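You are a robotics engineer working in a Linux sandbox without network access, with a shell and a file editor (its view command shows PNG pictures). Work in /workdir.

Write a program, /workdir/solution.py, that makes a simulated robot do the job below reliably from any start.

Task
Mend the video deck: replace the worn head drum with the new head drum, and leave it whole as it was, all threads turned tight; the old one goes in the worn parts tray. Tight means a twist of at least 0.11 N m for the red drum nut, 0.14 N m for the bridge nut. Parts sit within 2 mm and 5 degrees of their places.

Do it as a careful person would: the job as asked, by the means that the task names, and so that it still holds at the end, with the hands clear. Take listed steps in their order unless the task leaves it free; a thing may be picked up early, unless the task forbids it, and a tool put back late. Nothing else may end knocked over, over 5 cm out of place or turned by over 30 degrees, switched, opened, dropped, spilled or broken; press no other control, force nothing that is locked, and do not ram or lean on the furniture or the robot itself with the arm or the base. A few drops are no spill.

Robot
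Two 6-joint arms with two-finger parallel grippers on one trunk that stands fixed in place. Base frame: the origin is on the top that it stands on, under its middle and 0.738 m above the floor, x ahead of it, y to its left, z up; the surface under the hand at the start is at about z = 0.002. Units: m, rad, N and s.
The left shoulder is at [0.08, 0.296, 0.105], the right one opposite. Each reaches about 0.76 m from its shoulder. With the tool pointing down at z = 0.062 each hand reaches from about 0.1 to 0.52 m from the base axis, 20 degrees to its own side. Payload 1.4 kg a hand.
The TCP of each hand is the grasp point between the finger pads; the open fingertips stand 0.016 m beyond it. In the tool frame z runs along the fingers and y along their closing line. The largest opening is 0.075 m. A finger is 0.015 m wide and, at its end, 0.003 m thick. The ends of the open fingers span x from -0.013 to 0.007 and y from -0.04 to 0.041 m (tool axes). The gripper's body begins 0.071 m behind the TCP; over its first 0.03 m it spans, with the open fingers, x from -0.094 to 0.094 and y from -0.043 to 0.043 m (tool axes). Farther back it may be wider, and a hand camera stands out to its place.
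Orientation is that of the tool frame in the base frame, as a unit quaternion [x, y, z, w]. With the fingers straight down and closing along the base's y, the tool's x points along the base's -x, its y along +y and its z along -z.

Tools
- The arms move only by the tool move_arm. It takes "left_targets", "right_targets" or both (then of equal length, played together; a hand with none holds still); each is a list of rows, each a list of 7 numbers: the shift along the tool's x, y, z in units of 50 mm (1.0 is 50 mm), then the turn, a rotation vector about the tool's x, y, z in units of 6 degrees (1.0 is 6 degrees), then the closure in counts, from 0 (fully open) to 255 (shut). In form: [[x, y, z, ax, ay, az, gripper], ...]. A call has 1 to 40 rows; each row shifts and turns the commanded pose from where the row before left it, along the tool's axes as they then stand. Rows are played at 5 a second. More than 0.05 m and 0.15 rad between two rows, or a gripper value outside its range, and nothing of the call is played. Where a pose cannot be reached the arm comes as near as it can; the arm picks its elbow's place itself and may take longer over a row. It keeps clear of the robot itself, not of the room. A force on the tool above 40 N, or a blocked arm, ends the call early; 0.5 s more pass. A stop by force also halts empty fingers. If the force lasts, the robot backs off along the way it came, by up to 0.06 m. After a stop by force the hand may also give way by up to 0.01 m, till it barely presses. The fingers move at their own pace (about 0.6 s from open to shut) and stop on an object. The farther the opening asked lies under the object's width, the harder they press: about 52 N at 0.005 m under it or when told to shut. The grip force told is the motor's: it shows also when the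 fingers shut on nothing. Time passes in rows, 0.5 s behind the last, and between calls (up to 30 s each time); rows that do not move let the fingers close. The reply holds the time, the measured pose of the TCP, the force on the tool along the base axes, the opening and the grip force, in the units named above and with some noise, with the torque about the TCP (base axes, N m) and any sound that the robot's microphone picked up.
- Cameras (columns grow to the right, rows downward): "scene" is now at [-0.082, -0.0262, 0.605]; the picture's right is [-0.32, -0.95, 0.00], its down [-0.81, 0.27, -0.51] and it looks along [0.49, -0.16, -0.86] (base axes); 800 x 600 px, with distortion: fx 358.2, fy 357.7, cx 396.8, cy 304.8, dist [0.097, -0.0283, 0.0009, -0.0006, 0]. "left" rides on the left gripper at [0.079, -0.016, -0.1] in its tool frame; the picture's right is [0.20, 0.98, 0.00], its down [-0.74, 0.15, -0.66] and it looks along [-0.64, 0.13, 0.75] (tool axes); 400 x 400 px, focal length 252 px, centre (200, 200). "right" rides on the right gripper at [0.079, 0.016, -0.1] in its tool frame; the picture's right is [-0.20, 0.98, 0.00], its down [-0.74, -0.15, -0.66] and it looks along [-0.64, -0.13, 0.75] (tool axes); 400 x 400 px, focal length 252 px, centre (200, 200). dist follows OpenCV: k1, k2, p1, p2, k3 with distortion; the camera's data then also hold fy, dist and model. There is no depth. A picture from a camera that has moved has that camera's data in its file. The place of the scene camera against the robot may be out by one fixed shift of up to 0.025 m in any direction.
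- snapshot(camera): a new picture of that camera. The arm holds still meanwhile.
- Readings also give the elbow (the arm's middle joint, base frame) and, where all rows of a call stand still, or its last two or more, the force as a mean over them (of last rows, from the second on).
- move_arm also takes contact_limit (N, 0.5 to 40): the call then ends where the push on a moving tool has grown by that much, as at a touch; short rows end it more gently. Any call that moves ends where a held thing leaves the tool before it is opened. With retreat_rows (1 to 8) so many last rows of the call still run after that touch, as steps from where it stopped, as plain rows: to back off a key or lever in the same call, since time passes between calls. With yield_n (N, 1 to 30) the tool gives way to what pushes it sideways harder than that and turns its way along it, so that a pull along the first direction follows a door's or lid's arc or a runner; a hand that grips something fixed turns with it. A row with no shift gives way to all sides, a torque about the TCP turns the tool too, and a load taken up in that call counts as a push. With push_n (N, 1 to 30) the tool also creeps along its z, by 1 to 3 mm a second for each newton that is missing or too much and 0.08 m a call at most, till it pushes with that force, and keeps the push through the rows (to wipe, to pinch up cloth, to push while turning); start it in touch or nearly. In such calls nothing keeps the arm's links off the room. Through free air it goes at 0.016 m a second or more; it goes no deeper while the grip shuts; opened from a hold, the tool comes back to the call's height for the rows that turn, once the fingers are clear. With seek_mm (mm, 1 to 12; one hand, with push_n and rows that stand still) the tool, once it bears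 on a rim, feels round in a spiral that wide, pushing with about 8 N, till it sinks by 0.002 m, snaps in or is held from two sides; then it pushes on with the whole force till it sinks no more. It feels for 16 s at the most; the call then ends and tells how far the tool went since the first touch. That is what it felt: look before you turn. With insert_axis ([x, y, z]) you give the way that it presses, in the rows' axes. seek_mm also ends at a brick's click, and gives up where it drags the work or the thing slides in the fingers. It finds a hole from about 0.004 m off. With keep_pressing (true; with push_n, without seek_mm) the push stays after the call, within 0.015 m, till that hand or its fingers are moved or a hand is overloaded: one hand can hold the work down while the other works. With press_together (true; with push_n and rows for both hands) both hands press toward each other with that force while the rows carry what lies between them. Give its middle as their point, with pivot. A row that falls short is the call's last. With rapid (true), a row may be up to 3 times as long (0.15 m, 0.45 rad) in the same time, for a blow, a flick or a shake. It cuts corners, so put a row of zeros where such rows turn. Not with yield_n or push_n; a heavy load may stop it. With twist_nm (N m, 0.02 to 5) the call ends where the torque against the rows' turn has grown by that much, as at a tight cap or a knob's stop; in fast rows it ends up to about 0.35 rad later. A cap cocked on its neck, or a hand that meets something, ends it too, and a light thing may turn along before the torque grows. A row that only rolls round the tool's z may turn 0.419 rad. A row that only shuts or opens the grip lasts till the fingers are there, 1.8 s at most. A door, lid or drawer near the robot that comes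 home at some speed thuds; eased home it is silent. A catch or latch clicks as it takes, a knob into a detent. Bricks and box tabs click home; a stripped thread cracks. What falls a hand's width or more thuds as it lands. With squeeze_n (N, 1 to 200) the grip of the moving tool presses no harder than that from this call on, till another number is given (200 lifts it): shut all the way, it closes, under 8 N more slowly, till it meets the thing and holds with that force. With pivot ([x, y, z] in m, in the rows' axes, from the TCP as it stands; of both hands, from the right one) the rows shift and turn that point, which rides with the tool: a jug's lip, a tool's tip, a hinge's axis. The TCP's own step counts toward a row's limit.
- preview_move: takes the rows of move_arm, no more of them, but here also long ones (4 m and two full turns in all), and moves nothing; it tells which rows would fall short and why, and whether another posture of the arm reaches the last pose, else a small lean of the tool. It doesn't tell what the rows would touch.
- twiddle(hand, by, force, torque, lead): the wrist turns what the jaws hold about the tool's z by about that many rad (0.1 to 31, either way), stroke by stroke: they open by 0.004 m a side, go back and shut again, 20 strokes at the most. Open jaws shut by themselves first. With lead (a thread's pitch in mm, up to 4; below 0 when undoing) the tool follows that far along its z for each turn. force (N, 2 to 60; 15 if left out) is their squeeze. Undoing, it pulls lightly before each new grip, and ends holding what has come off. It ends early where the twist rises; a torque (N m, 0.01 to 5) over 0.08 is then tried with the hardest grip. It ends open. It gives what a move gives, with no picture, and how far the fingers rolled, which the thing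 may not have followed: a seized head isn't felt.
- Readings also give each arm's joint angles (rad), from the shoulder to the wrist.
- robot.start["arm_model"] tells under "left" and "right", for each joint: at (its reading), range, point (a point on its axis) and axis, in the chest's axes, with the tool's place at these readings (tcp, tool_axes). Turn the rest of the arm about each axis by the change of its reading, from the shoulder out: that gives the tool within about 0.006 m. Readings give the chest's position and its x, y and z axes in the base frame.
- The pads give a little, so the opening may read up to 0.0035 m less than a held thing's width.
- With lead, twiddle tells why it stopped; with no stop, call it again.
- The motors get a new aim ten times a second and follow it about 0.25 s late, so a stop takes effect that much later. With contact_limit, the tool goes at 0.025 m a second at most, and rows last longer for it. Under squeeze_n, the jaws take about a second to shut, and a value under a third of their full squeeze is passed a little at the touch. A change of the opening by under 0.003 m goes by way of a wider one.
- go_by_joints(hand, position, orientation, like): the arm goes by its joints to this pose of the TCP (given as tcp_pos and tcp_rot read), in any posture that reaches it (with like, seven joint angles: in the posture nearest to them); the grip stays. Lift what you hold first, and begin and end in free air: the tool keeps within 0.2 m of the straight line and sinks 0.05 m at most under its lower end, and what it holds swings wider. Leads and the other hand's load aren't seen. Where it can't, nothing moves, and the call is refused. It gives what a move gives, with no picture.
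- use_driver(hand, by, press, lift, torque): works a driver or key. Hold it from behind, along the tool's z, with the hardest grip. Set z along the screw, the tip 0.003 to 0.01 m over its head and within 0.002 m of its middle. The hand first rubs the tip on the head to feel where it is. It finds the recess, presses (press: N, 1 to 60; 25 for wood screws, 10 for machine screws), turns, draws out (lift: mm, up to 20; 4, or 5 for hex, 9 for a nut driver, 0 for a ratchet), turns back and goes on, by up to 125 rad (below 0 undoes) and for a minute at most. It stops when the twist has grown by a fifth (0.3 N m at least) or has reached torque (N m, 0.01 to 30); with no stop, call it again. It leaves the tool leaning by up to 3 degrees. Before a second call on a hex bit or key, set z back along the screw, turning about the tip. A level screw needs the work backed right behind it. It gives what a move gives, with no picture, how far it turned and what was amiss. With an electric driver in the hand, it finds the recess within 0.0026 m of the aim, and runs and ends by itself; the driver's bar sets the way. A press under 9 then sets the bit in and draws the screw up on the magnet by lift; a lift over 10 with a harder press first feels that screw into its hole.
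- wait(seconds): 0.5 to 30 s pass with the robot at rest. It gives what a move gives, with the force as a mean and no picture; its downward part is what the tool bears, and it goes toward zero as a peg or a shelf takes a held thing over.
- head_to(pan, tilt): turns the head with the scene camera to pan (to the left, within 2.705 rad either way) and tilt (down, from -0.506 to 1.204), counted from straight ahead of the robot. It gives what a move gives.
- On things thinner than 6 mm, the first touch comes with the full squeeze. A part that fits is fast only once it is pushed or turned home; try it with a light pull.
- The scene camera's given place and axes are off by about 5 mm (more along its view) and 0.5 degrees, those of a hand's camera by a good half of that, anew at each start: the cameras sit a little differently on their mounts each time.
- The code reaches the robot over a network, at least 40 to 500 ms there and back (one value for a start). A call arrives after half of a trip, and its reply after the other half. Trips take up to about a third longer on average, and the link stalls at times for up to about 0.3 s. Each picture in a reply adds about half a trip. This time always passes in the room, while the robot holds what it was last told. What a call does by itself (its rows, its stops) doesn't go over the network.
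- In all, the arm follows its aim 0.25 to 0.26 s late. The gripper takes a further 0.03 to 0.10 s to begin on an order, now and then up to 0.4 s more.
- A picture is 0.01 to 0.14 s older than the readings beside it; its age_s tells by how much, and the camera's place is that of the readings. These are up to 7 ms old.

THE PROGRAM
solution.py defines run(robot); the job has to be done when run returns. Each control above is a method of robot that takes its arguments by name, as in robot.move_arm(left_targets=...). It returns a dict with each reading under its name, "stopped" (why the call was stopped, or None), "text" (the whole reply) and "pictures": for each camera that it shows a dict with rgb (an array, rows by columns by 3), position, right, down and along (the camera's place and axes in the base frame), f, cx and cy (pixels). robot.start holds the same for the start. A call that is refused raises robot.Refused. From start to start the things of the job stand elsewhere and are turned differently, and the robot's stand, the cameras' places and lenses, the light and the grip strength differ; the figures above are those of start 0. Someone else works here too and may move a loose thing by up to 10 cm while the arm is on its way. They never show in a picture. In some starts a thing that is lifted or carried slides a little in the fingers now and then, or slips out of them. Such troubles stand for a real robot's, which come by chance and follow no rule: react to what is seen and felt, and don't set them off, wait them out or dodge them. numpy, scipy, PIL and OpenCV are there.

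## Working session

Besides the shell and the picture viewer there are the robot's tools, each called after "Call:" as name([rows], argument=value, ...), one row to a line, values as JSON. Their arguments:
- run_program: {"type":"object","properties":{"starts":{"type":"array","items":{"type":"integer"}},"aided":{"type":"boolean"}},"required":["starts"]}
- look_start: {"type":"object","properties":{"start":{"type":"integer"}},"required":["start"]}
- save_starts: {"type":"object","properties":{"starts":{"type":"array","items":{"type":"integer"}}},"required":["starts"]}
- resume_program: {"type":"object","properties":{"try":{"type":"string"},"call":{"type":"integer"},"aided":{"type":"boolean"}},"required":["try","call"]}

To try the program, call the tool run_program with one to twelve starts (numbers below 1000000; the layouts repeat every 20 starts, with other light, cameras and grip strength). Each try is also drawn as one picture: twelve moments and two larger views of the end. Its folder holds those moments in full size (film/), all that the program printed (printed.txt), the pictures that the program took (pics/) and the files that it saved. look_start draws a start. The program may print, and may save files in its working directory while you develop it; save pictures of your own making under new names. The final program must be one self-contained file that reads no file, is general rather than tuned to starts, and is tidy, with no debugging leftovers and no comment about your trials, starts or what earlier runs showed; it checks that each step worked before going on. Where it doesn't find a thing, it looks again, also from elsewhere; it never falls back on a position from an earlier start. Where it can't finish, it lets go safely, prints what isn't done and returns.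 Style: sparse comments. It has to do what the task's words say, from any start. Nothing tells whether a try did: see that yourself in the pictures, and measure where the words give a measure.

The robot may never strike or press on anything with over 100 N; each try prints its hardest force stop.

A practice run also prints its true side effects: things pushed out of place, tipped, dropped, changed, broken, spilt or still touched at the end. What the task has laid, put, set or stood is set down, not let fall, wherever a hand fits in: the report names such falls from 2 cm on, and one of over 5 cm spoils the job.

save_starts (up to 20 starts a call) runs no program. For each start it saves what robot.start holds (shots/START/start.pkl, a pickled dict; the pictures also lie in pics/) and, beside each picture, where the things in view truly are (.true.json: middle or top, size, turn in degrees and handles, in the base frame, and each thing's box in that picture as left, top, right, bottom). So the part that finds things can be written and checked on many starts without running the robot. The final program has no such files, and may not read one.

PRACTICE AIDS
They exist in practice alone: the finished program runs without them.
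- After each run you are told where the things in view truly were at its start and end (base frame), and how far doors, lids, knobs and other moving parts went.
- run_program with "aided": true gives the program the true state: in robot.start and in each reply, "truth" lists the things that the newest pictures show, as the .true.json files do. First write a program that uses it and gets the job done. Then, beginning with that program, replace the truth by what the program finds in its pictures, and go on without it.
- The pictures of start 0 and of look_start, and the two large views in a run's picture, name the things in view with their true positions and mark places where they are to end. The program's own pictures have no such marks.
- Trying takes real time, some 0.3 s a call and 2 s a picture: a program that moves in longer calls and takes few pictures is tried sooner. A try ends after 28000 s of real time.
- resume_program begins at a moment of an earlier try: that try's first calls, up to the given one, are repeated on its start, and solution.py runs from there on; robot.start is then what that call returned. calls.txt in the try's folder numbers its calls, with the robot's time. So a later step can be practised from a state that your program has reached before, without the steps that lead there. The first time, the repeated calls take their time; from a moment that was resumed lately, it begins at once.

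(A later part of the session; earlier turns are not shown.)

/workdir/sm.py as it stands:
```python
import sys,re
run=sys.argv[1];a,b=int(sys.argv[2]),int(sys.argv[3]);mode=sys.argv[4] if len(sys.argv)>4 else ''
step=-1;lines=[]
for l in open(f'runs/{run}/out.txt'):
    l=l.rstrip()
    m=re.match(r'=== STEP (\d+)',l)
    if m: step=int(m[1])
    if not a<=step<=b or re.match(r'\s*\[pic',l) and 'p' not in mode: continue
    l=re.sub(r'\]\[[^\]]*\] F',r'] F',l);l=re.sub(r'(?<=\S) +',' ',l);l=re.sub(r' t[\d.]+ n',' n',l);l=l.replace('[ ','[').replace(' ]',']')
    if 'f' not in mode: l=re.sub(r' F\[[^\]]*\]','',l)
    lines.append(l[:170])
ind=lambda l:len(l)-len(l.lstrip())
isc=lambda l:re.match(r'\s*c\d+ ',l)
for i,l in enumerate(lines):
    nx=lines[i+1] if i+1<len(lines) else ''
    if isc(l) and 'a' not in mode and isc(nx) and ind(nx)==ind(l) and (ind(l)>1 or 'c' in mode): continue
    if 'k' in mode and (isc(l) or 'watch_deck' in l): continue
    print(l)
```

```bash
cd /workdir && python3 sm.py 018_start5 12 12 a | head -120
```

```text
=== STEP 12 fit the first bridge nut call 794 t 1493.9 real 2840
pick first bridge nut
 c795 n1 deck[63.6 24.3 134.2] h-2.2 l15.5 lag[-1. 0.6 0.8] Mz0.01 w74.7
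 locate first bridge nut
  c796 n10 deck[45.2 -131.3 77.8] h-11.4 l0.7 lag[-0.8 0. 3.3] Mz-0.02 w74.7
  sight first bridge nut True [0.96] guess [347.7 -358.2 4.] -> [347.5 -358.4 4.] [-0. 0. -23.2]
 choose_grasp 0 [343.6 -357.7 23.6] [-180. 6. 169.7]
 c798 n1 deck[44.1 -131.3 75.5] h-11.4 l0.4 lag[-1.5 0.9 1.] Mz-0.01 w39.0
 c799 n9 deck[47.3 -130.3 49.7] h-10.3 l6.5 lag[1.5 -0.9 3.2] Mz-0.02 w36.6
 sight first bridge nut True [1.0] guess [347.5 -358.4 4.] -> [347.9 -358.6 4.] [-0. 0. -83.2]
 c801 n6 deck[47.9 -130.9 17.7] h-10.4 l6.5 lag[1. -1.6 3.2] Mz-0.02 w36.6
 c802 n1 deck[46.2 -130.9 14.] h-10.2 l6.4 lag[0.8 -1.6 2.4] Mz0.0 w36.6
 sight first bridge nut True [0.96] guess [347.9 -358.6 4.] -> [348.4 -357.8 3.9] [-0. 0. -83.2]
 c804 n1 deck[45.2 -131.4 13.] h-10.4 l6.2 lag[-0.2 -1.1 1.5] Mz0.04 w20.7
 carry first bridge nut [0.93] [-3.7 0. 18.8] [174.2 -2.3 -107.]
 c806 n4 deck[45. -132.3 38.9] h-10.5 l5.7 lag[-1.1 -1.4 -2.4] Mz-0.01 w20.7
 check_grip True [0.86] [-3.7 -0. 18.7] [174.2 -2.3 -107.]
insert first bridge nut
 c808 n27 deck[-61.5 22.5 137.2] h78.9 l6.2 lag[-0.1 -1.7 1.3] Mz-0.03 w20.7
 align first bridge nut 11
  check_grip True [0.71, 0.4, 0.57, 0.71, 0.93, 0.41] [-0.5 0.1 17.2] [164.6 -5.1 -106.4]
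  watch_deck [0.81, 0.8] deck [424.8 -243.6 0.7] -53.46 res [-0.8 0.6 0.4] 0.03
  c810 n2 deck[-65.5 25.3 122.5] h79.5 l15.7 lag[0.2 0.7 -0.3] Mz-0.03 w20.7
  c811 n1 deck[-64.5 24.5 121.4] h79.5 l15.4 lag[0.3 0.2 -1.7] Mz-0.06 w20.7
  c812 n1 deck[-64.7 24.6 122.1] h79.5 l15.5 lag[0.3 -0.1 -2.4] Mz0.0 w20.7
  c813 n1 deck[-64.8 24. 122.5] h79.5 l15.5 lag[-0.2 -0.7 -2.7] Mz-0.01 w20.7
  c814 n1 deck[-66.3 25. 123.] h79.3 l15.7 lag[-0.7 0.6 -2.6] Mz0.02 w20.7
  c815 n1 deck[-64.7 24.6 123.4] h79.1 l15.7 lag[-0.6 0.2 -2.1] Mz0.01 w20.7
  check_grip True [0.71, 0.4, 0.54, 0.71, 0.9, 0.52] [-1.2 -0. 18.] [164.6 -5.1 -106.4]
   !! MISHAP the deck is not where it was call 816
recover
 draw_off first bridge nut
 c818 n3 deck[-64.9 24.4 150.2] h79.0 l15.8 lag[-0.9 0.2 -0.4] Mz-0.04 w20.7
 c819 n3 deck[-64.9 24.7 148.6] h79.1 l15.8 lag[0. -0.1 0.6] Mz0.0 w20.7
 find_deck
  overview
   c820 n30 deck[-2.3 -461.3 165.2] h-91.2 l10.4 lag[0.2 -1.5 0.9] Mz0.01 w20.7
  c823 n28 deck[-24.3 -45.6 173.4] h9.1 l8.9 lag[-1.7 -0.2 -0.8] Mz-0.02 w20.7
  check_grip True [0.46, 0.46, 0.9, 0.22, 0.3, 0.11, 0.93] [-3.7 0.1 18.9] [174.2 -2.3 -107.]
  watch_deck [0.91] deck [424.4 -243.5 0.7] -53.49 res 0.00
  c825 n11 deck[-32.1 2.9 149.8] h-60.9 l11.1 lag[-0.9 -1.1 0.4] Mz0.04 w20.7
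  check_grip True [0.86] [-3.7 0. 19.2] [174.1 -2.3 -107.]
  watch_deck [0.88] deck [424.6 -244.1 0.7] -53.57 res 0.00
  c827 n11 deck[6.4 38.6 153.8] h8.7 l22.3 lag[-1.5 0.5 2.4] Mz-0.04 w20.7
  check_grip True [0.72, 0.52, 0.67, 0.9, 0.9, 0.52] [-2.3 -0.1 19.] [164.6 -5.1 -106.4]
  watch_deck [0.95] deck [424.7 -244.2 0.8] -53.61 res 0.00
  c829 n11 deck[32.1 -16.4 145.7] h79.0 l10.8 lag[1.3 2.6 1.2] Mz-0.03 w20.7
  check_grip True [0.71, 0.31, 0.37, 0.76, 0.79, 0.52] [-1.4 -0.1 18.3] [164.6 -5.1 -106.4]
  watch_deck [0.92] deck [424.5 -244.3 0.8] -53.61 res 0.00
  c831 n11 deck[-28.6 -53.2 199.7] h9.4 l19.9 lag[1.1 -0.6 0.5] Mz0.02 w20.7
  check_grip True [0.71, 0.4, 0.6, 0.86, 0.93, 0.57] [-1.1 0.1 17.6] [164.6 -5.1 -106.4]
  watch_deck [0.86] deck [424.6 -244.2 0.9] -53.62 res 0.00
  c833 n3 deck[-48.9 -88.9 146.1] h9.1 l0.9 lag[-0.4 0.7 1.7] Mz0.01 w20.7
  check_grip True [0.72, 0.47, 0.57, 1.0, 0.9, 0.62] [-5.4 -0.5 21.2] [174.1 -2.3 -107.]
  watch_deck [0.83] deck [424.6 -244.2 0.9] -53.62 res 0.00
  plan first bridge nut 19 60 6
  plan second bridge nut 3 60 15
  plan bridge -54 0 6
  plan drum nut 10 60 3
  plan rotor -54 0 0
  plan worn head drum -54 0 0
  plan new head drum -54 0 0
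insert first bridge nut
 c835 n14 deck[-60.9 20.7 134.9] h79.2 l6.0 lag[-0.4 -1.4 -0.6] Mz-0.05 w20.7
 align first bridge nut 11
  check_grip True [0.71, 0.47, 0.4, 0.79, 0.97, 0.55] [-1.1 0. 17.8] [164.6 -5.1 -106.4]
  watch_deck [0.87, 0.89] deck [423.5 -243.8 1.1] -53.53 res [-0.6 1.1 0.5] 0.11
  c837 n2 deck[-65.2 25. 122.1] h79.5 l15.5 lag[0. 0.5 -1.2] Mz-0.04 w20.7
  c838 n1 deck[-65.4 25. 122.] h79.5 l15.5 lag[0. 1.1 -2.5] Mz-0.03 w20.7
  c839 n1 deck[-65. 24.8 123.3] h79.7 l15.5 lag[-0. 1.2 -2.5] Mz0.01 w20.7
  check_grip True [0.71, 0.41, 0.57, 0.71, 1.0, 0.48] [-1.5 -0.1 18.2] [164.6 -5.1 -106.4]
   !! MISHAP the deck is not where it was call 840
recover
 draw_off first bridge nut
 c842 n3 deck[-64.6 22.9 149.5] h79.3 l15.7 lag[-1.3 -0.1 -1.4] Mz0.01 w20.7
 c843 n3 deck[-64.7 23.6 149.4] h79.4 l15.8 lag[-0.8 -0.7 0.9] Mz0.0 w20.7
 find_deck
  overview
   c844 n30 deck[0.5 -460.5 165.1] h-91.5 l10.2 lag[0.9 -3. 1.1] Mz0.04 w20.7
  c847 n28 deck[-23.1 -44.5 173.6] h8.9 l9.1 lag[-0. -0.7 -0.4] Mz0.03 w20.7
  check_grip True [0.47, 0.47, 0.9, 0.21, 0.3, 0.16, 0.86] [-3.7 0. 18.9] [174.2 -2.3 -107.]
  watch_deck [0.92] deck [424.1 -243.4 1.1] -53.46 res 0.00
  c849 n11 deck[-30.2 4.5 150.1] h-61.0 l11.0 lag[-0.5 -0.4 1.1] Mz0.05 w20.7
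  check_grip True [0.86] [-3.7 0. 19.2] [174.1 -2.3 -107.]
  watch_deck [0.9] deck [423.8 -243.6 1.1] -53.47 res 0.00
  c851 n11 deck[8.2 38.8 150.8] h8.6 l21.6 lag[-2.7 1.1 -0.] Mz-0.05 w20.7
  check_grip True [0.72, 0.46, 0.63, 0.86, 0.87, 0.54] [-2.3 -0.2 19.] [164.6 -5.1 -106.4]
  watch_deck [0.9] deck [423.9 -243.9 1.1] -53.58 res 0.00
  c853 n11 deck[34.5 -17. 145.1] h78.4 l10.6 lag[-0.1 1.9 1.1] Mz-0.06 w20.7
  check_grip True [0.71, 0.29, 0.5, 0.71, 0.86, 0.47] [-1.1 0.1 17.7] [164.6 -5.1 -106.4]
  watch_deck [0.92] deck [423.7 -244.2 1.2] -53.59 res 0.00
  c855 n11 deck[-27.1 -51.3 198.6] h8.9 l20.0 lag[1. 0.3 -0.3] Mz0.04 w20.7
  check_grip True [0.72, 0.4, 0.53, 0.79, 1.0, 0.52] [-0.9 -0. 17.4] [164.6 -5.1 -106.4]
  watch_deck [0.86] deck [423.6 -244.1 1.2] -53.59 res 0.00
  c857 n3 deck[-46. -87.2 144.2] h9.0 l0.7 lag[0.3 0.4 0.2] Mz0.04 w20.7
  check_grip True [0.72, 0.47, 0.6, 1.0, 0.93, 0.55] [-5.2 -0.4 20.8] [174.1 -2.3 -107.]
  watch_deck [0.85] deck [423.6 -244.1 1.2] -53.58 res 0.00
  plan first bridge nut 19 60 6
  plan second bridge nut 3 60 15
  plan bridge -54 0 6
  plan drum nut 10 60 3
  plan rotor -54 0 0
  plan worn head drum -54 0 0
  plan new head drum -54 0 0
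insert first bridge nut
 c859 n14 deck[-61.7 20.7 135.9] h78.8 l5.6 lag[-0.8 -1. 0.8] Mz-0.06 w20.7
 align first bridge nut 11
  check_grip True [0.71, 0.4, 0.4, 0.71, 0.96, 0.52] [-0.8 -0. 17.5] [164.6 -5.1 -106.4]
  watch_deck [0.84, 0.84] deck [422.9 -243.9 1.3] -53.52 res [-0.4 0.8 0.2] 0.12
  c861 n2 deck[-65.3 24.7 121.6] h79.5 l15.4 lag[-0.5 0.2 -1.2] Mz-0.02 w20.7
  c862 n1 deck[-65.8 23.8 121.3] h79.5 l15.5 lag[-1.9 0.3 -2.7] Mz-0.04 w20.7
  c863 n1 deck[-64.8 25. 123.1] h79.6 l15.5 lag[-1.7 0.4 -2.4] Mz-0.07 w20.7
  check_grip True [0.68, 0.4, 0.3, 0.69, 0.93, 0.37] [-1. 0.1 17.5] [164.6 -5.1 -106.4]
   !! MISHAP the deck is not where it was call 864
recover
 draw_off first bridge nut
 c866 n3 deck[-64.7 24.4 148.9] h79.6 l15.6 lag[-2. -0.1 -1.7] Mz-0.02 w20.7
 c867 n3 deck[-64.6 24.5 147.1] h79.5 l15.5 lag[-0.2 -0.5 -0.8] Mz0.01 w20.7
 find_deck
  overview
```

```bash
cd /workdir && for r in 017_start2 017_start3 018_start1 018_start4 018_start5 018_start6; do echo $r; grep -c stir runs/$r/out.txt; grep -E "STEP|END|MISHAP|stir" runs/$r/out.txt | cut -c1-90 | awk '{printf "%s | ", $0} END {print ""}' | sed 's/=== STEP //g; s/  */ /g'; done
```

```text
017_start2
0
0 find the deck, the tray and the new head drum call 0 t 0.0 real 0 | 1 take off the first bridge nut call 31 t 103.9 real 163 | 2 take off the second bridge nut call 75 t 240.5 real 385 | 3 take off the bridge call 115 t 375.5 real 574 | 4 take off the drum nut call 141 t 411.2 real 613 | 5 take off the rotor call 182 t 545.0 real 836 | 6 put the worn head drum in the tray call 206 t 575.8 real 883 | 7 fit the new head drum call 239 t 622.5 real 954 | 8 fit the rotor call 291 t 683.9 real 1041 | 9 fit the drum nut call 348 t 747.6 real 1135 | 10 fit the bridge call 401 t 896.7 real 1356 | 11 fit the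 second bridge nut call 438 t 944.1 real 1428 | 12 fit the first bridge nut call 500 t 1099.3 real 1690 | 13 check the work call 590 t 1294.0 real 2048 | === END call 597 t 1315.8 real 2069 | 
017_start3
0
0 find the deck, the tray and the new head drum call 0 t 0.0 real 0 | 1 take off the first bridge nut call 34 t 113.1 real 167 | 2 take off the second bridge nut call 78 t 258.5 real 402 | 3 take off the bridge call 116 t 385.6 real 585 | 4 take off the drum nut call 141 t 419.7 real 622 | 5 take off the rotor call 185 t 562.1 real 890 | 6 put the worn head drum in the tray call 211 t 598.3 real 939 | 7 fit the new head drum call 242 t 643.5 real 1004 | 8 fit the rotor call 320 t 749.7 real 1147 | !! MISHAP the rotor has been moved call 326 | 9 fit the drum nut call 362 t 808.5 real 1223 | 10 fit the bridge call 418 t 966.8 real 1475 | 11 fit the second bridge nut call 473 t 1029.2 real 1563 | !! MISHAP the arm stopped: stopped in row 17 (right hand): the held thing left the tool; | 12 fit the first bridge nut call 579 t 1244.9 real 1912 | 13 check the work call 645 t 1408.9 real 2229 | === END call 652 t 1429.7 real 2243 | 
018_start1
2
0 find the deck, the tray and the new head drum call 0 t 0.0 real 0 | 1 take off the first bridge nut call 50 t 168.8 real 195 | 2 take off the second bridge nut call 93 t 313.8 real 445 | 3 take off the bridge call 133 t 454.3 real 690 | 4 take off the drum nut call 158 t 492.2 real 740 | 5 take off the rotor call 201 t 633.6 real 980 | 6 put the worn head drum in the tray call 228 t 674.8 real 1033 | 7 fit the new head drum call 260 t 730.0 real 1120 | 8 fit the rotor call 351 t 848.6 real 1306 | stir 2.5 | stir 4 | !! MISHAP the rotor does not go on call 392 | 9 fit the drum nut call 423 t 950.5 real 1501 | 10 fit the bridge call 477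 t 1113.8 real 1875 | 11 fit the second bridge nut call 515 t 1183.9 real 1995 | 12 fit the first bridge nut call 606 t 1392.4 real 2519 | 13 check the work call 688 t 1587.5 real 3012 | === END call 695 t 1609.6 real 3033 | 
018_start4
0
0 find the deck, the tray and the new head drum call 0 t 0.0 real 0 | 1 take off the first bridge nut call 31 t 86.8 real 101 | 2 take off the second bridge nut call 74 t 213.8 real 285 | 3 take off the bridge call 118 t 337.6 real 490 | 4 take off the drum nut call 143 t 367.0 real 532 | 5 take off the rotor call 186 t 493.1 real 752 | 6 put the worn head drum in the tray call 211 t 520.0 real 787 | 7 fit the new head drum call 242 t 560.0 real 854 | 8 fit the rotor call 307 t 626.2 real 955 | 9 fit the drum nut call 360 t 676.0 real 1028 | 10 fit the bridge call 443 t 835.2 real 1339 | 11 fit the second bridge nut call 501 t 886.6 real 1446 | 12 fit the first bridge nut call 590 t 1055.1 real 1891 | 13 check the work call 688 t 1229.5 real 2338 | === END call 695 t 1247.5 real 2365 | 
018_start5
3
0 find the deck, the tray and the new head drum call 0 t 0.0 real 0 | 1 take off the first bridge nut call 33 t 102.2 real 113 | 2 take off the second bridge nut call 73 t 232.5 real 301 | 3 take off the bridge call 113 t 370.4 real 545 | 4 take off the drum nut call 137 t 404.9 real 591 | 5 take off the rotor call 177 t 536.0 real 823 | 6 put the worn head drum in the tray call 202 t 570.1 real 874 | 7 fit the new head drum call 238 t 615.8 real 943 | !! MISHAP the fingers missed the new head drum call 265 | 8 fit the rotor call 369 t 793.1 real 1173 | 9 fit the drum nut call 419 t 853.2 real 1280 | stir 2.5 | stir 4 | !! MISHAP the drum nut lies askew in the fingers call 544 | stir 2.5 | 10 fit the bridge call 674 t 1260.5 real 2210 | 11 fit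 the second bridge nut call 705 t 1303.0 real 2292 | 12 fit the first bridge nut call 794 t 1493.9 real 2840 | !! MISHAP the deck is not where it was call 816 | !! MISHAP the deck is not where it was call 840 | !! MISHAP the deck is not where it was call 864 | !! MISHAP the deck is not where it was call 884 | === END call 884 t 1691.7 real 3193 | 
018_start6
0
0 find the deck, the tray and the new head drum call 0 t 0.0 real 0 | 1 take off the first bridge nut call 34 t 101.9 real 104 | 2 take off the second bridge nut call 80 t 249.1 real 317 | 3 take off the bridge call 117 t 382.2 real 539 | 4 take off the drum nut call 144 t 424.8 real 590 | 5 take off the rotor call 186 t 563.6 real 805 | 6 put the worn head drum in the tray call 210 t 604.5 real 867 | 7 fit the new head drum call 252 t 679.6 real 981 | 8 fit the rotor call 304 t 758.4 real 1083 | !! MISHAP the arm stopped: stopped in row 8 (right hand): the held thing left the tool; t | 9 fit the drum nut call 380 t 866.2 real 1255 | 10 fit the bridge call 440 t 1035.6 real 1615 | 11 fit the second bridge nut call 476 t 1088.2 real 1717 | 12 fit the first bridge nut call 548 t 1274.8 real 2155 | 13 check the work call 637 t 1485.3 real 2760 | === END call 644 t 1507.5 real 2786 | 
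```

```bash
cd /workdir && python3 sm.py 017_start3 11 11 a | sed -n 1,75p
```

```text
=== STEP 11 fit the second bridge nut call 473 t 1029.2 real 1563
pick second bridge nut
 c474 n1 deck[-7.1 24.3 118.1] h-33.7 l0.7 lag[-0.7 -0.9 -0.2] Mz-0.03 w75.0
 locate second bridge nut
  c475 n12 deck[20.4 -142.9 79.5] h-16.3 l0.6 lag[1.7 -1.2 5.3] Mz-0.04 w75.0
  sight second bridge nut True [0.98] guess [342.7 -382. -0.2] -> [340.8 -383.5 -0.2] [0. 0. -24.5]
 choose_grasp 0 [338.1 -382.7 19.4] [180. 9. 163.7]
 c477 n1 deck[19.5 -142.8 76.1] h-16.3 l0.3 lag[1.1 -0.6 1.8] Mz-0.03 w39.1
 c478 n9 deck[17. -145. 43.4] h-16.0 l9.4 lag[-0.4 0.4 1.5] Mz0.01 w36.8
 sight second bridge nut True [0.9] guess [340.8 -383.5 -0.2] -> [341.5 -383.5 -0.3] [-0. 0. -54.5]
 c480 n6 deck[18.5 -145. 13.] h-16.0 l9.4 lag[0.2 -0.5 3.] Mz-0.03 w36.8
 c481 n1 deck[18.1 -144.6 9.5] h-16.5 l9.0 lag[0.3 -0.3 2.2] Mz0.0 w36.8
 sight second bridge nut True [0.79, 0.79] guess [341.5 -383.5 -0.3] -> [342.4 -383.2 -0.3] [-0. 0. -54.5]
 c483 n1 deck[18.8 -146.5 9.4] h-16.5 l9.2 lag[-0.2 -2.2 2.1] Mz-0.02 w20.6
 carry second bridge nut [1.0] [-1. -0.3 19.5] [174.7 -7.6 -141.6]
 c485 n4 deck[17. -146.8 33.1] h-16.5 l8.6 lag[-1.9 -1.6 -4.2] Mz-0.01 w20.6
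 check_grip True [1.0] [-1. -0.3 19.6] [174.7 -7.6 -141.6]
insert second bridge nut
 c487 n27 deck[65.1 22.1 134.8] h63.9 l9.0 lag[0.2 -2.1 -0.8] Mz-0.04 w20.6
 align second bridge nut 11
  check_grip True [1.0] [-0.9 -0.3 19.9] [174.7 -7.6 -141.6]
  watch_deck [0.95, 0.95] deck [406.9 -252.9 0.8] -33.55 res [0.2 0.6 -0.1] 0.01
  c489 n2 deck[65.5 23.2 122.1] h63.9 l8.6 lag[0.9 -1.9 -2.6] Mz0.0 w20.6
  c490 n1 deck[63.8 24.6 123.4] h64.6 l8.7 lag[1. -1.6 -3.7] Mz-0.03 w20.6
  c491 n1 deck[63.8 24.3 123.5] h64.6 l8.7 lag[1.1 -1.7 -4.8] Mz-0.01 w20.6
  c492 n1 deck[63. 24.1 123.6] h64.6 l8.6 lag[0.6 -1.6 -5.8] Mz-0.03 w20.6
  c493 n1 deck[63.5 22.8 126.6] h64.5 l8.8 lag[-0.4 -2.9 -3.7] Mz0.03 w20.6
  c494 n1 deck[63.2 25.1 128.9] h64.6 l9.0 lag[-0.4 -2. 0.2] Mz-0.02 w20.6
  c495 n1 deck[63.3 25.4 124.2] h64.6 l9.0 lag[-0. -1.1 -0.7] Mz0.0 w20.6
  check_grip True [0.93] [-0.8 -0.3 20.1] [174.7 -7.6 -141.6]
  watch_deck [0.97, 0.97] deck [407.1 -252.8 0.8] -33.55 res [0.3 0.4 0.1] -0.04
  c497 n1 deck[63.2 25.1 124.] h64.6 l8.9 lag[-0.4 -1.1 -1.3] Mz0.03 w20.6
  c498 n1 deck[63.3 24.6 124.3] h64.6 l8.9 lag[-0.6 -0.8 -2.] Mz-0.01 w20.6
  c499 n1 deck[63.1 24.2 124.2] h64.6 l8.8 lag[-1.1 -0.5 -2.8] Mz0.01 w20.6
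  c500 n1 deck[63.4 25. 125.1] h64.3 l8.9 lag[-1.1 0.2 -2.7] Mz0.05 w20.6
  c501 n1 deck[63.7 24. 124.4] h64.2 l9.0 lag[-1.3 -0.1 -3.3] Mz-0.03 w20.6
  c502 n1 deck[64.3 24.4 129.1] h64.5 l9.1 lag[-0.7 -0.2 0.8] Mz0.03 w20.6
  c503 n1 deck[63.7 23.6 122.9] h64.5 l8.7 lag[-1.2 -0.8 -1.9] Mz-0.02 w20.6
  check_grip True [0.93] [-0.9 -0.3 20.] [174.7 -7.6 -141.6]
  watch_deck [0.97, 0.97] deck [407.3 -252.8 0.8] -33.56 res [0.4 0.3 0.3] -0.05
  c505 n1 deck[63.6 23.9 123.] h64.5 l8.8 lag[-1.2 -0.4 -2.] Mz0.02 w20.6
  c506 n1 deck[64.3 24.7 126.4] h64.5 l9.0 lag[-0.6 -0.1 -0.6] Mz0.02 w20.6
  c507 n1 deck[64.4 24.6 125.7] h64.5 l9.0 lag[-0. -0.1 -0.3] Mz0.0 w20.6
  c508 n1 deck[63.6 24.5 123.3] h64.6 l8.8 lag[-0.2 0.2 -2.2] Mz0.0 w20.6
  c509 n1 deck[63.8 24. 125.3] h64.6 l8.9 lag[-0.4 0.1 -2.] Mz0.0 w20.6
  check_grip True [1.0] [-0.9 -0.3 20.] [174.7 -7.6 -141.6]
  watch_deck [0.97, 0.97] deck [407.2 -252.9 0.8] -33.59 res [-0.1 -0.9 0.] -0.11
  c511 n1 deck[63.4 22.9 123.6] h64.4 l8.8 lag[-0.8 0.6 -3.5] Mz-0.03 w20.6
  c512 n1 deck[63.5 23.1 123.5] h64.2 l8.8 lag[-1.2 1. -4.9] Mz0.02 w20.6
  c513 n1 deck[64.9 23.1 128.2] h64.2 l9.0 lag[-0.6 0.5 -1.5] Mz-0.06 w20.6
  c514 n1 deck[65. 23.9 127.2] h64.2 l9.2 lag[0.5 0.8 0.4] Mz0.03 w20.6
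  c515 n1 deck[63.9 22.7 120.7] h64.2 l8.6 lag[0.2 0.6 -4.2] Mz0.0 w20.6
  c516 n1 deck[63.1 22.5 121.8] h64.6 l8.6 lag[-0.9 0.7 -7.] Mz0.02 w20.6
  c517 n1 deck[65. 23.2 130.7] h64.3 l9.3 lag[-0.3 0.4 -0.8] Mz0.0 w20.6
  check_grip True [0.97] [-0.9 -0.4 20.] [174.7 -7.6 -141.6]
  watch_deck [0.97, 0.97] deck [407.1 -253.1 0.8] -33.65 res [-0.1 -1.1 -0.4] -0.19
 c519 n1 deck[63.8 23.8 126.1] h64.4 l8.9 lag[-0.9 1.2 -2.] Mz0.0 w20.6
 c520 n1 deck[64.5 23.8 122.6] h64.3 l8.9 lag[-0.4 0.9 -2.] Mz-0.03 w20.6
 c521 n1 deck[64. 23.6 119.8] h64.3 l8.9 lag[-0.9 0.9 -1.3] Mz0.02 w20.6
 c522 n1 deck[64. 23.6 119.6] h64.3 l9.1 lag[-0.9 1. 1.9] Mz-0.01 w20.6
 c523 n1 deck[64. 23.6 119.3] h64.3 l9.2 lag[-1.1 1. 5.3] Mz-0.01 w20.6
 c524 n19 deck[65.3 22.8 116.3] h-55.2 l10.0 lag[-0.9 -2.8 2.2] Mz0.03 w20.6
  c525 n4 deck[64.1 23.3 117.5] h-55.4 l9.3 lag[-1.4 -1.7 -15.6] Mz0.01 w20.7
  c526 n4 deck[64.7 23.6 116.3] h-55.5 l9.9 lag[-0.9 -1.8 2.2] Mz0.04 w20.6
 comes_away False
 c527 n2 deck[64.1 24.2 116.7] h-55.6 l9.7 lag[-0.9 -0.9 -5.3] Mz0.03 w20.6
 c528 n1 deck[64.4 24.7 119.2] h-55.6 l9.8 lag[-0.4 -0.7 -2.8] Mz0.0 w36.5
tighten second bridge nut
 close_in second bridge nut 60 2.5
  c529 n1 deck[64.4 24.7 119.3] h-55.6 l9.8 lag[-0.5 -0.7 -2.7] Mz0.02 w36.5
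  c530 n18 deck[71. 27.3 140.5] h64.3 l9.3 lag[6. -1.3 -2.3] Mz-0.03 w36.5
   watch_deck [0.99, 0.99] deck [407. -253. 0.8] -33.61 res [-0.3 0.6 0.3] 0.02
  sight_seated second bridge nut [0.96] h 4.11 [-0.6 0.4 4.4] [-0. -0. 0.]
  c532 n3 deck[66.4 23. 124.6] h64.4 l8.4 lag[0.1 -3. -0.4] Mz-0.03 w36.5
  c533 n2 deck[64.1 23.9 118.3] h64.6 l8.4 lag[-0.1 -4.2 -1.2] Mz-0.01 w36.5
```

```bash
cd /workdir && python3 sm.py 018_start1 8 8 a | sed -n '/^insert/,$p' | head -120
```

```text
insert rotor
 c365 n20 deck[-0.3 26.4 132.8] h-59.9 l0.6 lag[1.3 0.5 -2.5] Mz0.02 w40.9
 align rotor 21
  check_grip True [0.89] [-2.8 -0.1 16.5] [179.4 -0.9 -179.9]
  watch_deck [0.88, 0.88] deck [394.8 -251. 0.8] -59.72 res [0.2 0.2 0.2] 0.02
  c367 n6 deck[1.2 25.9 92.8] h-59.9 l0.6 lag[1.3 -0.7 -2.] Mz-0.03 w40.9
  c368 n1 deck[0.7 25.1 94.] h-59.6 l0.6 lag[1.3 -1.3 -2.5] Mz-0.02 w40.9
  c369 n1 deck[0.2 24.9 93.9] h-59.6 l0.6 lag[1.2 -1.6 -3.3] Mz-0.01 w40.9
  c370 n1 deck[0.1 24.9 94.2] h-59.4 l0.7 lag[0.8 -1.8 -3.7] Mz-0.02 w40.9
  c371 n1 deck[-0.3 25. 94.3] h-59.2 l0.7 lag[0.4 -1.6 -4.1] Mz-0.02 w40.9
  c372 n1 deck[0.3 25.8 96.1] h-59.2 l0.9 lag[1.1 -1.5 -2.6] Mz-0.02 w40.9
  c373 n1 deck[0.1 25.9 95.8] h-59.4 l0.9 lag[1.6 -1.3 -1.6] Mz0.04 w40.9
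  check_grip True [0.93] [-3.2 -0.1 17.] [179.6 -0.2 -179.7]
  watch_deck [0.88, 0.88] deck [394.8 -250.8 0.8] -59.71 res [-0.2 0.5 0.] 0.06
  c375 n1 deck[-1.5 25.4 96.6] h-59.1 l0.5 lag[0.8 -0.7 -1.] Mz-0.03 w40.9
  c376 n1 deck[-0.7 25.8 97.] h-59.2 l0.6 lag[1.5 -0.5 0.9] Mz-0.02 w40.9
  c377 n1 deck[-0.7 24.3 92.8] h-59.2 l0.3 lag[0.8 -0.9 -1.6] Mz-0.03 w40.9
  c378 n1 deck[-1.1 24.6 93.7] h-59.1 l0.3 lag[0.2 -0.7 -2.6] Mz0.01 w40.9
  c379 n1 deck[-0.4 25.1 95.4] h-59.2 l0.3 lag[0.5 -1.1 -2.] Mz0.0 w40.9
  check_grip True [0.9] [-3.5 -0.1 17.4] [179.8 0.3 -179.7]
  watch_deck [0.88, 0.88] deck [394.8 -250.9 0.8] -59.72 res [-0.1 -0.4 -0.2] -0.05
 c381 n1 deck[-0.2 26.5 94.9] h-59.2 l0.7 lag[1.7 -0.6 1.1] Mz-0.02 w40.9
 c382 n1 deck[-0.1 26.6 91.7] h-59.2 l0.7 lag[1.7 -0.7 1.4] Mz-0.01 w40.9
 c383 n1 deck[-0.2 26.7 91.2] h-59.1 l0.7 lag[1.8 -0.6 4.4] Mz-0.03 w40.9
 c384 n1 deck[0.5 26.3 90.9] h-59.3 l1.1 lag[1.7 -1.4 7.7] Mz-0.01 w40.9
 stir 2.5
  c385 n17 deck[-0.5 26.5 91.2] h-59.2 l1.2 lag[1.4 -0.4 8.] Mz0.05 w40.9
 c386 n1 deck[-0.6 26.6 90.8] h-59.2 l1.6 lag[1.4 -0.3 11.2] Mz0.01 w40.9
 c387 n1 deck[-0.7 26.6 90.6] h-59.2 l1.9 lag[1.3 -0.1 14.6] Mz0.03 w40.9
 c388 n1 deck[-0.8 26.7 90.1] h-59.1 l2.2 lag[1.2 -0.1 17.7] Mz0.01 w40.9
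 stir 4
  c389 n17 deck[-1.4 27. 89.9] h-59.1 l2.1 lag[1.1 0.5 17.5] Mz0.03 w40.9
 c390 n1 deck[-1.3 26.9 89.7] h-59.1 l2.2 lag[1.2 0.4 20.8] Mz-0.02 w40.9
 c391 n1 deck[-1.6 27. 89.3] h-59.1 l2.5 lag[1.1 0.6 24.] Mz-0.01 w40.9
 c392 n1 deck[-1.7 27. 89.2] h-59.1 l2.8 lag[1. 0.8 27.5] Mz0.0 w40.9
 !! MISHAP the rotor does not go on call 392
recover
 draw_off rotor
  c394 n2 deck[-1.8 26.8 89.5] h-59.1 l2.8 lag[0.8 0.7 20.8] Mz0.01 w40.9
  c395 n2 deck[-1.8 26.9 90.1] h-59.1 l2.4 lag[0.9 0.8 14.3] Mz0.06 w40.9
  c396 n2 deck[-1.2 24.6 88.5] h-59.1 l1.3 lag[-0.6 -0.9 5.3] Mz-0.02 w40.9
  c397 n2 deck[-1.4 25. 90.2] h-59.2 l0.5 lag[-0.3 -0.4 -0.2] Mz0.03 w40.9
  c398 n2 deck[-1.1 25.2 96.1] h-59.2 l0.5 lag[0.1 -0.6 -1.3] Mz0.02 w40.9
 c399 n3 deck[-1.2 25.2 122.4] h-59.2 l0.8 lag[0.1 -0.4 0.1] Mz0.03 w40.9
 c400 n3 deck[-1. 24.6 144.9] h-59.6 l0.6 lag[-0.6 -0.1 -0.2] Mz0.04 w40.9
insert rotor
 c401 n3 deck[-0.3 25.5 135.8] h-59.5 l0.3 lag[0.4 0.1 0.7] Mz-0.02 w40.9
 align rotor 21
  check_grip True [0.86] [-3.3 -0.3 16.8] [179.2 -0.1 179.9]
  watch_deck [0.88, 0.88] deck [394.9 -251. 0.8] -59.73 res [0.4 -0.7 0.] -0.08
  c403 n6 deck[0.7 25.7 93.2] h-59.9 l0.2 lag[0.7 0.1 -1.9] Mz-0.03 w40.9
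  c404 n1 deck[0.2 25.4 93.2] h-59.9 l0.3 lag[0.8 0.4 -3.2] Mz0.01 w40.9
  c405 n1 deck[0.4 25.2 93.7] h-59.9 l0.3 lag[0.8 0.5 -4.1] Mz-0.02 w40.9
  c406 n1 deck[0.2 24.7 93.9] h-59.5 l0.2 lag[0.3 0.5 -5.] Mz0.01 w40.9
  c407 n1 deck[1.1 25.4 96.1] h-59.8 l0.4 lag[0.9 0.1 -3.6] Mz0.01 w40.9
  c408 n1 deck[0.5 25.7 96.6] h-59.7 l0.5 lag[1.4 0.3 -1.9] Mz0.01 w40.9
  c409 n1 deck[0.5 24.7 94.7] h-59.7 l0.4 lag[1. -0. -2.2] Mz0.01 w40.9
  check_grip True [0.92] [-3.5 -0.2 17.1] [179.3 0.5 179.6]
  watch_deck [0.89, 0.89] deck [394.9 -251.2 0.8] -59.75 res [0.1 -0.6 0.1] -0.12
 c411 n1 deck[0.1 25.3 91.8] h-59.7 l0.6 lag[1.2 0.5 -1.6] Mz0.02 w40.9
 c412 n1 deck[0.3 24.1 87.9] h-59.8 l0.5 lag[0.4 -0.3 -2.] Mz-0.04 w40.9
 c413 n1 deck[-0.1 24.1 85.2] h-59.7 l0.4 lag[0.2 0.1 -1.2] Mz-0.01 w40.9
 c414 n1 deck[0. 24.1 81.8] h-59.8 l0.4 lag[0.2 0. -1.1] Mz0.03 w40.9
 c415 n1 deck[-0. 24.3 78.5] h-59.7 l0.4 lag[0.3 0.1 -0.9] Mz0.02 w40.9
 c416 n1 deck[0.1 24.2 74.7] h-59.8 l0.5 lag[0.3 -0. -1.2] Mz0.0 w40.9
 c417 n1 deck[0.3 24.1 73.9] h-59.8 l0.6 lag[0.3 -0.3 1.5] Mz0.01 w40.9
 c418 n1 deck[0.3 24.1 73.5] h-59.8 l0.9 lag[0.3 -0.2 4.8] Mz0.01 w40.9
 c419 n1 deck[0.2 24.2 73.2] h-59.8 l1.3 lag[0.3 -0.1 8.6] Mz0.0 w40.9
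 c420 n3 deck[-0.4 24.2 75.] h-59.8 l1.2 lag[-0.1 0.4 1.] Mz-0.01 w40.9
 c421 n1 deck[0.1 24.1 74.2] h-59.8 l1.0 lag[0.1 -0.2 0.1] Mz0.05 w57.9
check_seated rotor
 c422 n3 deck[0.8 25. 96.4] h-59.8 l1.0 lag[1.2 -0.3 0.3] Mz-0.03 w57.9
  watch_deck [0.9, 0.9] deck [394.8 -251.3 0.8] -59.76 res [-0. -0.4 -0.4] -0.09
 sight_seated rotor [0.43, 0.85, 0.83, 0.83, 0.48] h 0.40 [-0.2 0.3 0.] [-0.6 0. 0.1]
```

```bash
cd /workdir && nproc; grep -n -B8 -A45 "held thing left" runs/017_start3/out.txt | cut -c1-200 | sed 's/  */ /g' | head -90
```

```text
2
766- c551 t1199.0 n17 deck[ 61.8 23.9 113.3] h-36.9 l8.6 lag[-2.1 -0.3 -1.8][-0.2 0.6 0.6] F[3.3, -0.1, 0.6] Mz0.04 w20.9
767- c552 t1200.2 n1 deck[ 61.2 24.6 113.3] h-42.9 l8.6 lag[-2.2 0.5 -1.8][-0.2 0.7 0.6] F[5.7, -0.5, 2.1] Mz0.1 w20.9
768- c553 t1201.2 n1 deck[ 61.8 24.1 113.1] h-48.8 l8.8 lag[-2. -0.1 -2.1][-0.3 0.7 0.6] F[1.6, 0.0, 0.5] Mz0.06 w20.9
769- c554 t1202.2 n1 deck[ 61.3 25. 113.3] h-55.1 l9.1 lag[-1.9 0.9 -1.8][-0.4 0.4 0.4] F[8.1, 0.9, 3.1] Mz0.08 w20.9
770- c555 t1207.5 n17 deck[ 62.5 23.3 113.6] h-35.8 l9.1 lag[-2. -1.2 -1.3][-0.8 0.5 1.7] F[-5.5, 0.5, 0.4] Mz0.22 w20.9
771- c556 t1208.6 n1 deck[ 62.8 23.8 113.8] h-42.0 l9.5 lag[-1.4 -0.8 -1.1][-0.8 0.1 1.5] F[4.5, -0.9, 2.4] Mz0.27 w21.0
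772- c557 t1209.7 n1 deck[ 64.1 23.5 113.9] h-48.5 l9.7 lag[-0.5 -1.8 -1. ][-0.9 -0. 1. ] F[5.0, 0.3, 1.5] Mz0.14 w20.9
773- c558 t1210.7 n1 deck[ 64.9 23.4 113.7] h-54.1 l9.6 lag[ 0.1 -2.4 -1.2][-0.8 0. 1.4] F[5.2, -0.2, 1.4] Mz0.23 w20.7
774: >> stopped in row 17 (right hand): the held thing left the tool; the commanded pose is now the measured one
775- c559 t1216.0 n17 deck[ 82.1 23.6 115.2] h-37.8 l13.1 lag[0. 0. 0.][0. 0. 0.] F[-8.7, -1.4, -4.4] Mz-0.04 w0.0
776: !! MISHAP the arm stopped: stopped in row 17 (right hand): the held thing left the tool; the commanded pose is now the measured one call 559
777-recover
778- c561 t1219.0 n1 deck[ 82.3 23.7 115.9] h-37.8 l13.2 lag[ 0.2 -0.1 0.7][-0.1 -0.1 -0. ] F[0.7, 0.1, 0.3] Mz-0.03 w14.0
779- c562 t1220.4 n3 deck[ 81. 22. 143.4] h-37.7 l13.0 lag[-1.8 -0.7 2. ][-0.1 0.1 0.1] F[-5.4, -1.3, -2.3] Mz-0.05 w14.0
780- c563 t1221.8 n3 deck[ 81.7 23.3 147.8] h-37.6 l13.2 lag[-0.6 -0.1 2. ][-0.1 0. 0.2] F[-3.2, -0.2, -2.6] Mz0.01 w14.0
781-tighten second bridge nut
782- close_in second bridge nut 60 2.5
783- c565 t1224.3 n1 deck[ 81.7 23.1 147.5] h-37.7 l13.2 lag[-0.1 -0.2 -0.3][ 0. -0. -0.1] F[-1.4, -0.7, -1.9] Mz0.0 w37.0
784- c566 t1229.2 n20 deck[ 66.2 25.2 144.2] h64.3 l10.1 lag[ 1.9 -1.1 -1.4][-0. 0.1 -0.3] F[6.0, -1.0, 2.9] Mz0.01 w37.0
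785- [pic 103 call 567]
786- watch_deck [0.98, 0.98] deck [ 407.1 -252.9 0.8] -33.61 res [0.2 0.4 0.2] 0.01
787- c568 t1230.6 n1 deck[ 64.8 23.9 139.4] h64.5 l9.2 lag[-0.2 -1.8 2.8][ 0. -0.5 -0.2] F[-8.8, -0.3, -3.9] Mz-0.04 w37.0
788- [pic 104 call 569]
789- watch_deck [0.96, 0.96] deck [ 407. -252.9 0.8] -33.60 res [-0.1 0.3 -0.3] -0.01
790- sight_seated second bridge nut [0.94] h -0.43 [-0.3 0.2 -0.7] [-0. -0. -0.]
791- c570 t1232.8 n4 deck[ 64.1 24.4 111.8] h64.5 l8.8 lag[-0.1 -0.9 -1.5][-0. 0.4 -0.2] F[2.3, 0.4, 1.8] Mz-0.01 w37.0
792- c571 t1233.8 n1 deck[ 63.9 24.6 111.9] h64.7 l8.8 lag[-0.3 -1.5 -2.8][-0. 0.4 -0.2] F[-1.2, -0.8, -0.9] Mz-0.03 w37.0
793- c572 t1235.2 n3 deck[ 63.4 26.2 115. ] h55.2 l8.8 lag[0.3 0.1 0.4][-0.1 0.2 0.4] F[-2.4, -0.9, -0.7] Mz0.07 w37.0
794- c572 t1235.2 n0 deck[ 63.4 26.2 115. ] h55.2 l8.8 lag[0.3 0.1 0.4][-0.1 0.2 0.4] F[-2.4, -0.9, -0.7] Mz0.07 w37.0
795- c573 t1238.9 n11 deck[ 67.2 24.3 112.3] h-35.7 l9.4 lag[ 2.4 -2.7 -2. ][-0.7 0. 1.8] F[1.7, -0.7, 1.3] Mz0.21 w20.6
796- c574 t1240.1 n1 deck[ 66. 24.4 112.9] h-41.5 l9.5 lag[ 1.4 -2. -1.4][-0.9 0.1 1.9] F[10.7, -0.4, 3.3] Mz0.36 w20.9
797- c575 t1241.1 n1 deck[ 65.7 23.4 112.6] h-47.6 l9.5 lag[ 0.6 -2.6 -1.8][-0.9 0.2 1.9] F[8.4, 0.0, 2.5] Mz0.3 w20.9
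798- c576 t1242.1 n1 deck[ 64.3 23.7 112.6] h-54.1 l9.5 lag[-0.3 -1.6 -1.8][-0.9 0.5 1.4] F[5.4, -0.3, 2.0] Mz0.25 w20.9
799- c577 t1243.4 n1 deck[ 64.1 24.8 112.4] h-55.0 l9.2 lag[ 0.1 -0.6 -2. ][-0.5 0.3 0.5] F[2.6, 0.4, 1.7] Mz0.05 w37.0
800-check_seated second bridge nut
801- c578 t1244.9 n3 deck[ 63.3 24.8 137.9] h-55.5 l9.5 lag[-0.6 -0. 1.6][-0.5 -0.2 0. ] F[-3.7, 0.2, -2.6] Mz0.05 w37.0
802- [pic 105 call 579]
803- watch_deck [0.98, 0.98] deck [ 407. -253.2 0.9] -33.64 res [ 0.1 -1. -0.3] -0.15
804- sight_seated second bridge nut [1.0] h -0.20 [ 0.7 -0.8 -0.5] [-0. 0. -0.1]
805-=== STEP 12 fit the first bridge nut call 579 t 1244.9 real 1912
806-pick first bridge nut
807- c580 t1246.8 n1 deck[ 63.8 25.3 138.2] h-55.5 l9.5 lag[ 0.1 -0.3 1.9][-0.5 -0.2 0. ] F[0.4, 0.6, -0.2] Mz0.01 w74.9
808- locate first bridge nut
809- c581 t1250.6 n15 deck[ -41.8 -143.1 74.7] h-11.8 l0.5 lag[-0.6 -0.5 0.7][-0.4 -0.3 -0.1] F[1.8, -0.2, 2.4] Mz0.0 w74.9
810- [pic 106 call 582]
811- sight first bridge nut True [0.98] guess [ 293.6 -348.6 2.3] -> [ 293.4 -347.7 2.3] [ -0. 0. -93.2]
812- choose_grasp 0 [ 291.9 -347.4 22.3] [-180. -0. 169.2]
813- c583 t1253.9 n1 deck[ -42.1 -142.5 72.2] h-11.7 l0.2 lag[-0.5 0.1 -1.8][-0.1 -0.2 0. ] F[1.3, -1.0, -1.0] Mz0.02 w37.0
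814- c584 t1256.3 n8 deck[ -41.5 -142.5 45.3] h-10.8 l0.4 lag[ 0.2 -1.1 0.9][-0.1 -0.4 0. ] F[1.3, 0.0, 0.7] Mz-0.01 w37.0
815- [pic 107 call 585]
816- sight first bridge nut True [0.92] guess [ 293.4 -347.7 2.3] -> [ 293.8 -347. 2.3] [ -0. -0. -63.2]
817- c586 t1258.8 n6 deck[ -43. -141.3 14. ] h-10.6 l0.3 lag[-0.8 -0. 1.6][-0.1 -0.3 0.2] F[0.9, -1.1, 1.6] Mz0.03 w37.0
818- c587 t1259.8 n1 deck[ -44.1 -141.9 11.2] h-10.9 l0.5 lag[-2.8 0.1 0.1][0.1 0.5 0.1] F[-2.3, 0.6, 0.2] Mz-0.01 w37.0
819- c588 t1260.9 n1 deck[ -40.9 -141.1 12.2] h-11.0 l0.2 lag[-1.7 -0.8 0.2][ 0.1 0.1 -0.1] F[-1.8, 1.1, -1.0] Mz0.01 w37.0
820- [pic 108 call 589]
821- sight first bridge nut True [0.81] guess [ 293.8 -347. 2.3] -> [ 293.7 -347.4 2.3] [ -0. 0. -63.2]
```

```bash
cd /workdir && grep -n -B12 -A40 "held thing left" runs/018_start6/out.txt | cut -c1-220 | sed 's/  */ /g' | head -70
```

```text
445- sight rotor True [0.89] guess [ 429.8 -448.1 3.4] -> [ 429.5 -448.2 3.4] [ -0.5 -0.7 -41.3]
446- c311 t773.0 n6 deck[ 173.5 -121.1 14.4] h-41.4 l1.2 lag[1.2 0.7 3.2][-0.1 -0.7 -0.1] F[1.1, -1.2, 0.4] Mz-0.01 w58.3
447- c312 t774.1 n1 deck[ 173.2 -122.1 12.3] h-41.5 l1.1 lag[1.4 0.7 3.8][-0. -0.5 -0.3] F[-0.7, -0.3, 2.2] Mz-0.06 w58.3
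448- [pic 65 call 313]
449- sight rotor True [0.88] guess [ 429.5 -448.2 3.4] -> [ 429.6 -448.3 3.1] [ -0.8 0.3 -41.6]
450- c314 t776.7 n1 deck[ 172.8 -122.9 11.1] h-41.4 l0.9 lag[0.6 0.3 2.5][ 0.1 -0.2 -0.1] F[1.6, -1.0, 1.0] Mz0.01 w40.5
451- [pic 66 call 315]
452- carry rotor [0.88] [-2.7 -0.2 17.4] [ 179.6 -1.2 -179.7]
453- c316 t779.2 n4 deck[ 171.6 -123. 31.9] h-41.3 l0.6 lag[-0.2 1. -6.7][ 0.3 0.3 -0. ] F[-0.7, 0.1, -1.3] Mz0.01 w40.5
454- [pic 67 call 317]
455- check_grip True [0.9] [-2.7 -0.2 17.3] [ 179.7 -1.2 -179.5]
456-insert rotor
457: >> stopped in row 8 (right hand): the held thing left the tool; the commanded pose is now the measured one
458- c318 t782.5 n14 deck[139.1 -72.8 144.4] h-41.1 l5.0 lag[0. 0. 0.][0. 0. 0.] F[-7.1, 2.2, -4.4] Mz-0.06 w0.0
459: !! MISHAP the arm stopped: stopped in row 8 (right hand): the held thing left the tool; the commanded pose is now the measured one call 318
460-recover
461- c320 t785.9 n1 deck[140.1 -74.4 143.7] h-41.2 l5.0 lag[-0.3 -1.9 -0.7][ 0. -0. -0.1] F[1.1, 0.9, 1.1] Mz-0.02 w14.0
462- c321 t787.5 n3 deck[140.7 -73.8 164. ] h-41.2 l8.2 lag[ 0.6 -1.9 -5.4][ 0.2 0.8 -0.2] F[-1.4, 0.8, -2.0] Mz0.01 w14.0
463- c322 t789.1 n3 deck[140.7 -73.8 164. ] h-41.2 l8.2 lag[ 0.6 -1.9 -5.4][ 0.1 0.8 -0.2] F[0.3, 0.3, -0.9] Mz0.02 w14.0
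464-pick rotor
465- c324 t791.9 n1 deck[140.4 -73.3 163.9] h-41.1 l8.2 lag[ 0.1 0.5 -0.1][-0. -0. 0.1] F[-1.8, 1.0, -0.6] Mz0.0 w75.0
466- locate rotor
467- c325 t794.9 n10 deck[140.2 -73.5 73.9] h-13.8 l0.2 lag[-0.2 0.8 -0.6][ 0.2 -0.1 -0.3] F[7.7, -2.1, 1.7] Mz-0.02 w75.0
468- [pic 68 call 326]
469- sight rotor True [0.11, 0.9, 0.95, 0.74, 0.61, 0.62, 0.75, 0.73, 0.75] guess [ 437. -390.4 1. ] -> [ 439.8 -439. 5.5] [ 0.6 -0.6 -41. ]
470- choose_grasp 0 [ 436.5 -438.9 22.9] [179.9 0.9 179. ]
471- c327 t798.4 n1 deck[140.8 -75.4 73.7] h-13.8 l0.2 lag[-1. -1. -0.8][ 0.2 0. -0.3] F[4.8, -1.1, 0.6] Mz-0.04 w57.5
472- c328 t801.6 n11 deck[ 174.8 -109.1 46.3] h-0.9 l1.0 lag[-0.1 -0.2 1. ][-0.2 -0.1 0. ] F[7.7, -2.8, 2.2] Mz0.01 w57.5
473- [pic 69 call 329]
474- sight rotor True [0.89] guess [ 439.8 -439. 5.5] -> [ 439.9 -441. 3.7] [-0.4 -1.5 -1.5]
475- c330 t804.5 n6 deck[ 175.7 -109.8 13.2] h-1.4 l1.8 lag[0. 0.7 1.7][-0. -0.2 0.1] F[3.9, -0.6, 1.4] Mz0.01 w57.5
476- c331 t805.7 n1 deck[ 175.9 -109.7 12.5] h-1.4 l1.8 lag[0.4 1.3 2.5][-0. -0.2 0.2] F[1.8, 0.1, 0.7] Mz0.01 w57.5
477- [pic 70 call 332]
478- sight rotor True [0.81] guess [ 439.9 -441. 3.7] -> [ 440. -441.1 3.8] [-0.3 -1.4 -1.4]
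479- c333 t808.2 n1 deck[ 175.9 -110.6 11.4] h-1.5 l1.6 lag[-0.2 0.6 1.3][ 0.1 -0. 0.1] F[1.2, 0.2, 1.1] Mz0.0 w41.0
480- [pic 71 call 334]
481- carry rotor [0.88] [-3.5 -0.1 17.5] [-179.8 -1.7 -179.9]
482- c335 t810.7 n4 deck[ 175.2 -111.2 35.5] h-1.5 l0.9 lag[-1.1 0.7 -4.7][0.3 0.7 0.1] F[-6.3, 1.6, -2.7] Mz-0.02 w41.0
483- [pic 72 call 336]
484- check_grip True [0.88] [-3.2 -0.3 17.4] [ 179. -2.6 -179.6]
485-insert rotor
486- c337 t816.1 n18 deck[ -0.7 24.7 132.9] h-40.4 l2.3 lag[-0.4 -0.3 -2.8][0.2 0.4 0.2] F[4.9, 0.3, 1.8] Mz-0.04 w41.0
487- align rotor 21
488- [pic 73 call 338]
489- check_grip True [0.84] [-3.1 -0.2 17.2] [ 179. -2.6 -179.7]
490- watch_deck [0.96, 0.96] deck [ 379.2 -242.1 0.6] -41.00 res [ 0. -0. 0.2] -0.01
491- c339 t819.1 n6 deck[-1.2 24.7 94.4] h-40.4 l2.5 lag[-0.9 0.1 -1. ][0.2 0.2 0.3] F[2.8, -0.8, 1.1] Mz0.0 w41.0
492- c340 t820.3 n1 deck[-1.1 24.8 94.3] h-40.6 l2.7 lag[-1.4 0.4 -2. ][0. 0.1 0.2] F[-0.1, 0.0, -0.5] Mz0.03 w41.0
493- c341 t821.5 n1 deck[-0.3 24.9 95.2] h-40.7 l2.7 lag[-1.5 0.1 -2.1][0.1 0.1 0.1] F[-2.3, -0.1, -1.6] Mz-0.02 w41.0
494- [pic 74 call 342]
495- check_grip True [0.91] [-3.1 -0.2 17.2] [ 179.6 -2.5 -179.7]
496- watch_deck [0.96, 0.96] deck [ 379.4 -242.3 0.6] -41.01 res [ 0.3 -0.7 0.1] -0.11
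497- c343 t823.4 n1 deck[ 0.3 24.1 97.3] h-41.3 l2.6 lag[-1.7 -0.2 0.1][ 0.1 -0.1 -0.2] F[-3.6, 0.8, -2.1] Mz-0.02 w41.0
498- c344 t824.6 n1 deck[ 0.3 25.3 96. ] h-40.7 l2.6 lag[-1.3 0.2 0.6][ 0.2 -0.1 -0.1] F[-0.4, 0.2, 0.3] Mz0.0 w41.0
499- c345 t825.8 n1 deck[ 0.5 25.1 95.9] h-40.7 l2.6 lag[-0.8 0.2 1.2][ 0.2 -0.1 -0. ] F[-0.2, 0.3, 0.1] Mz-0.02 w41.0
```

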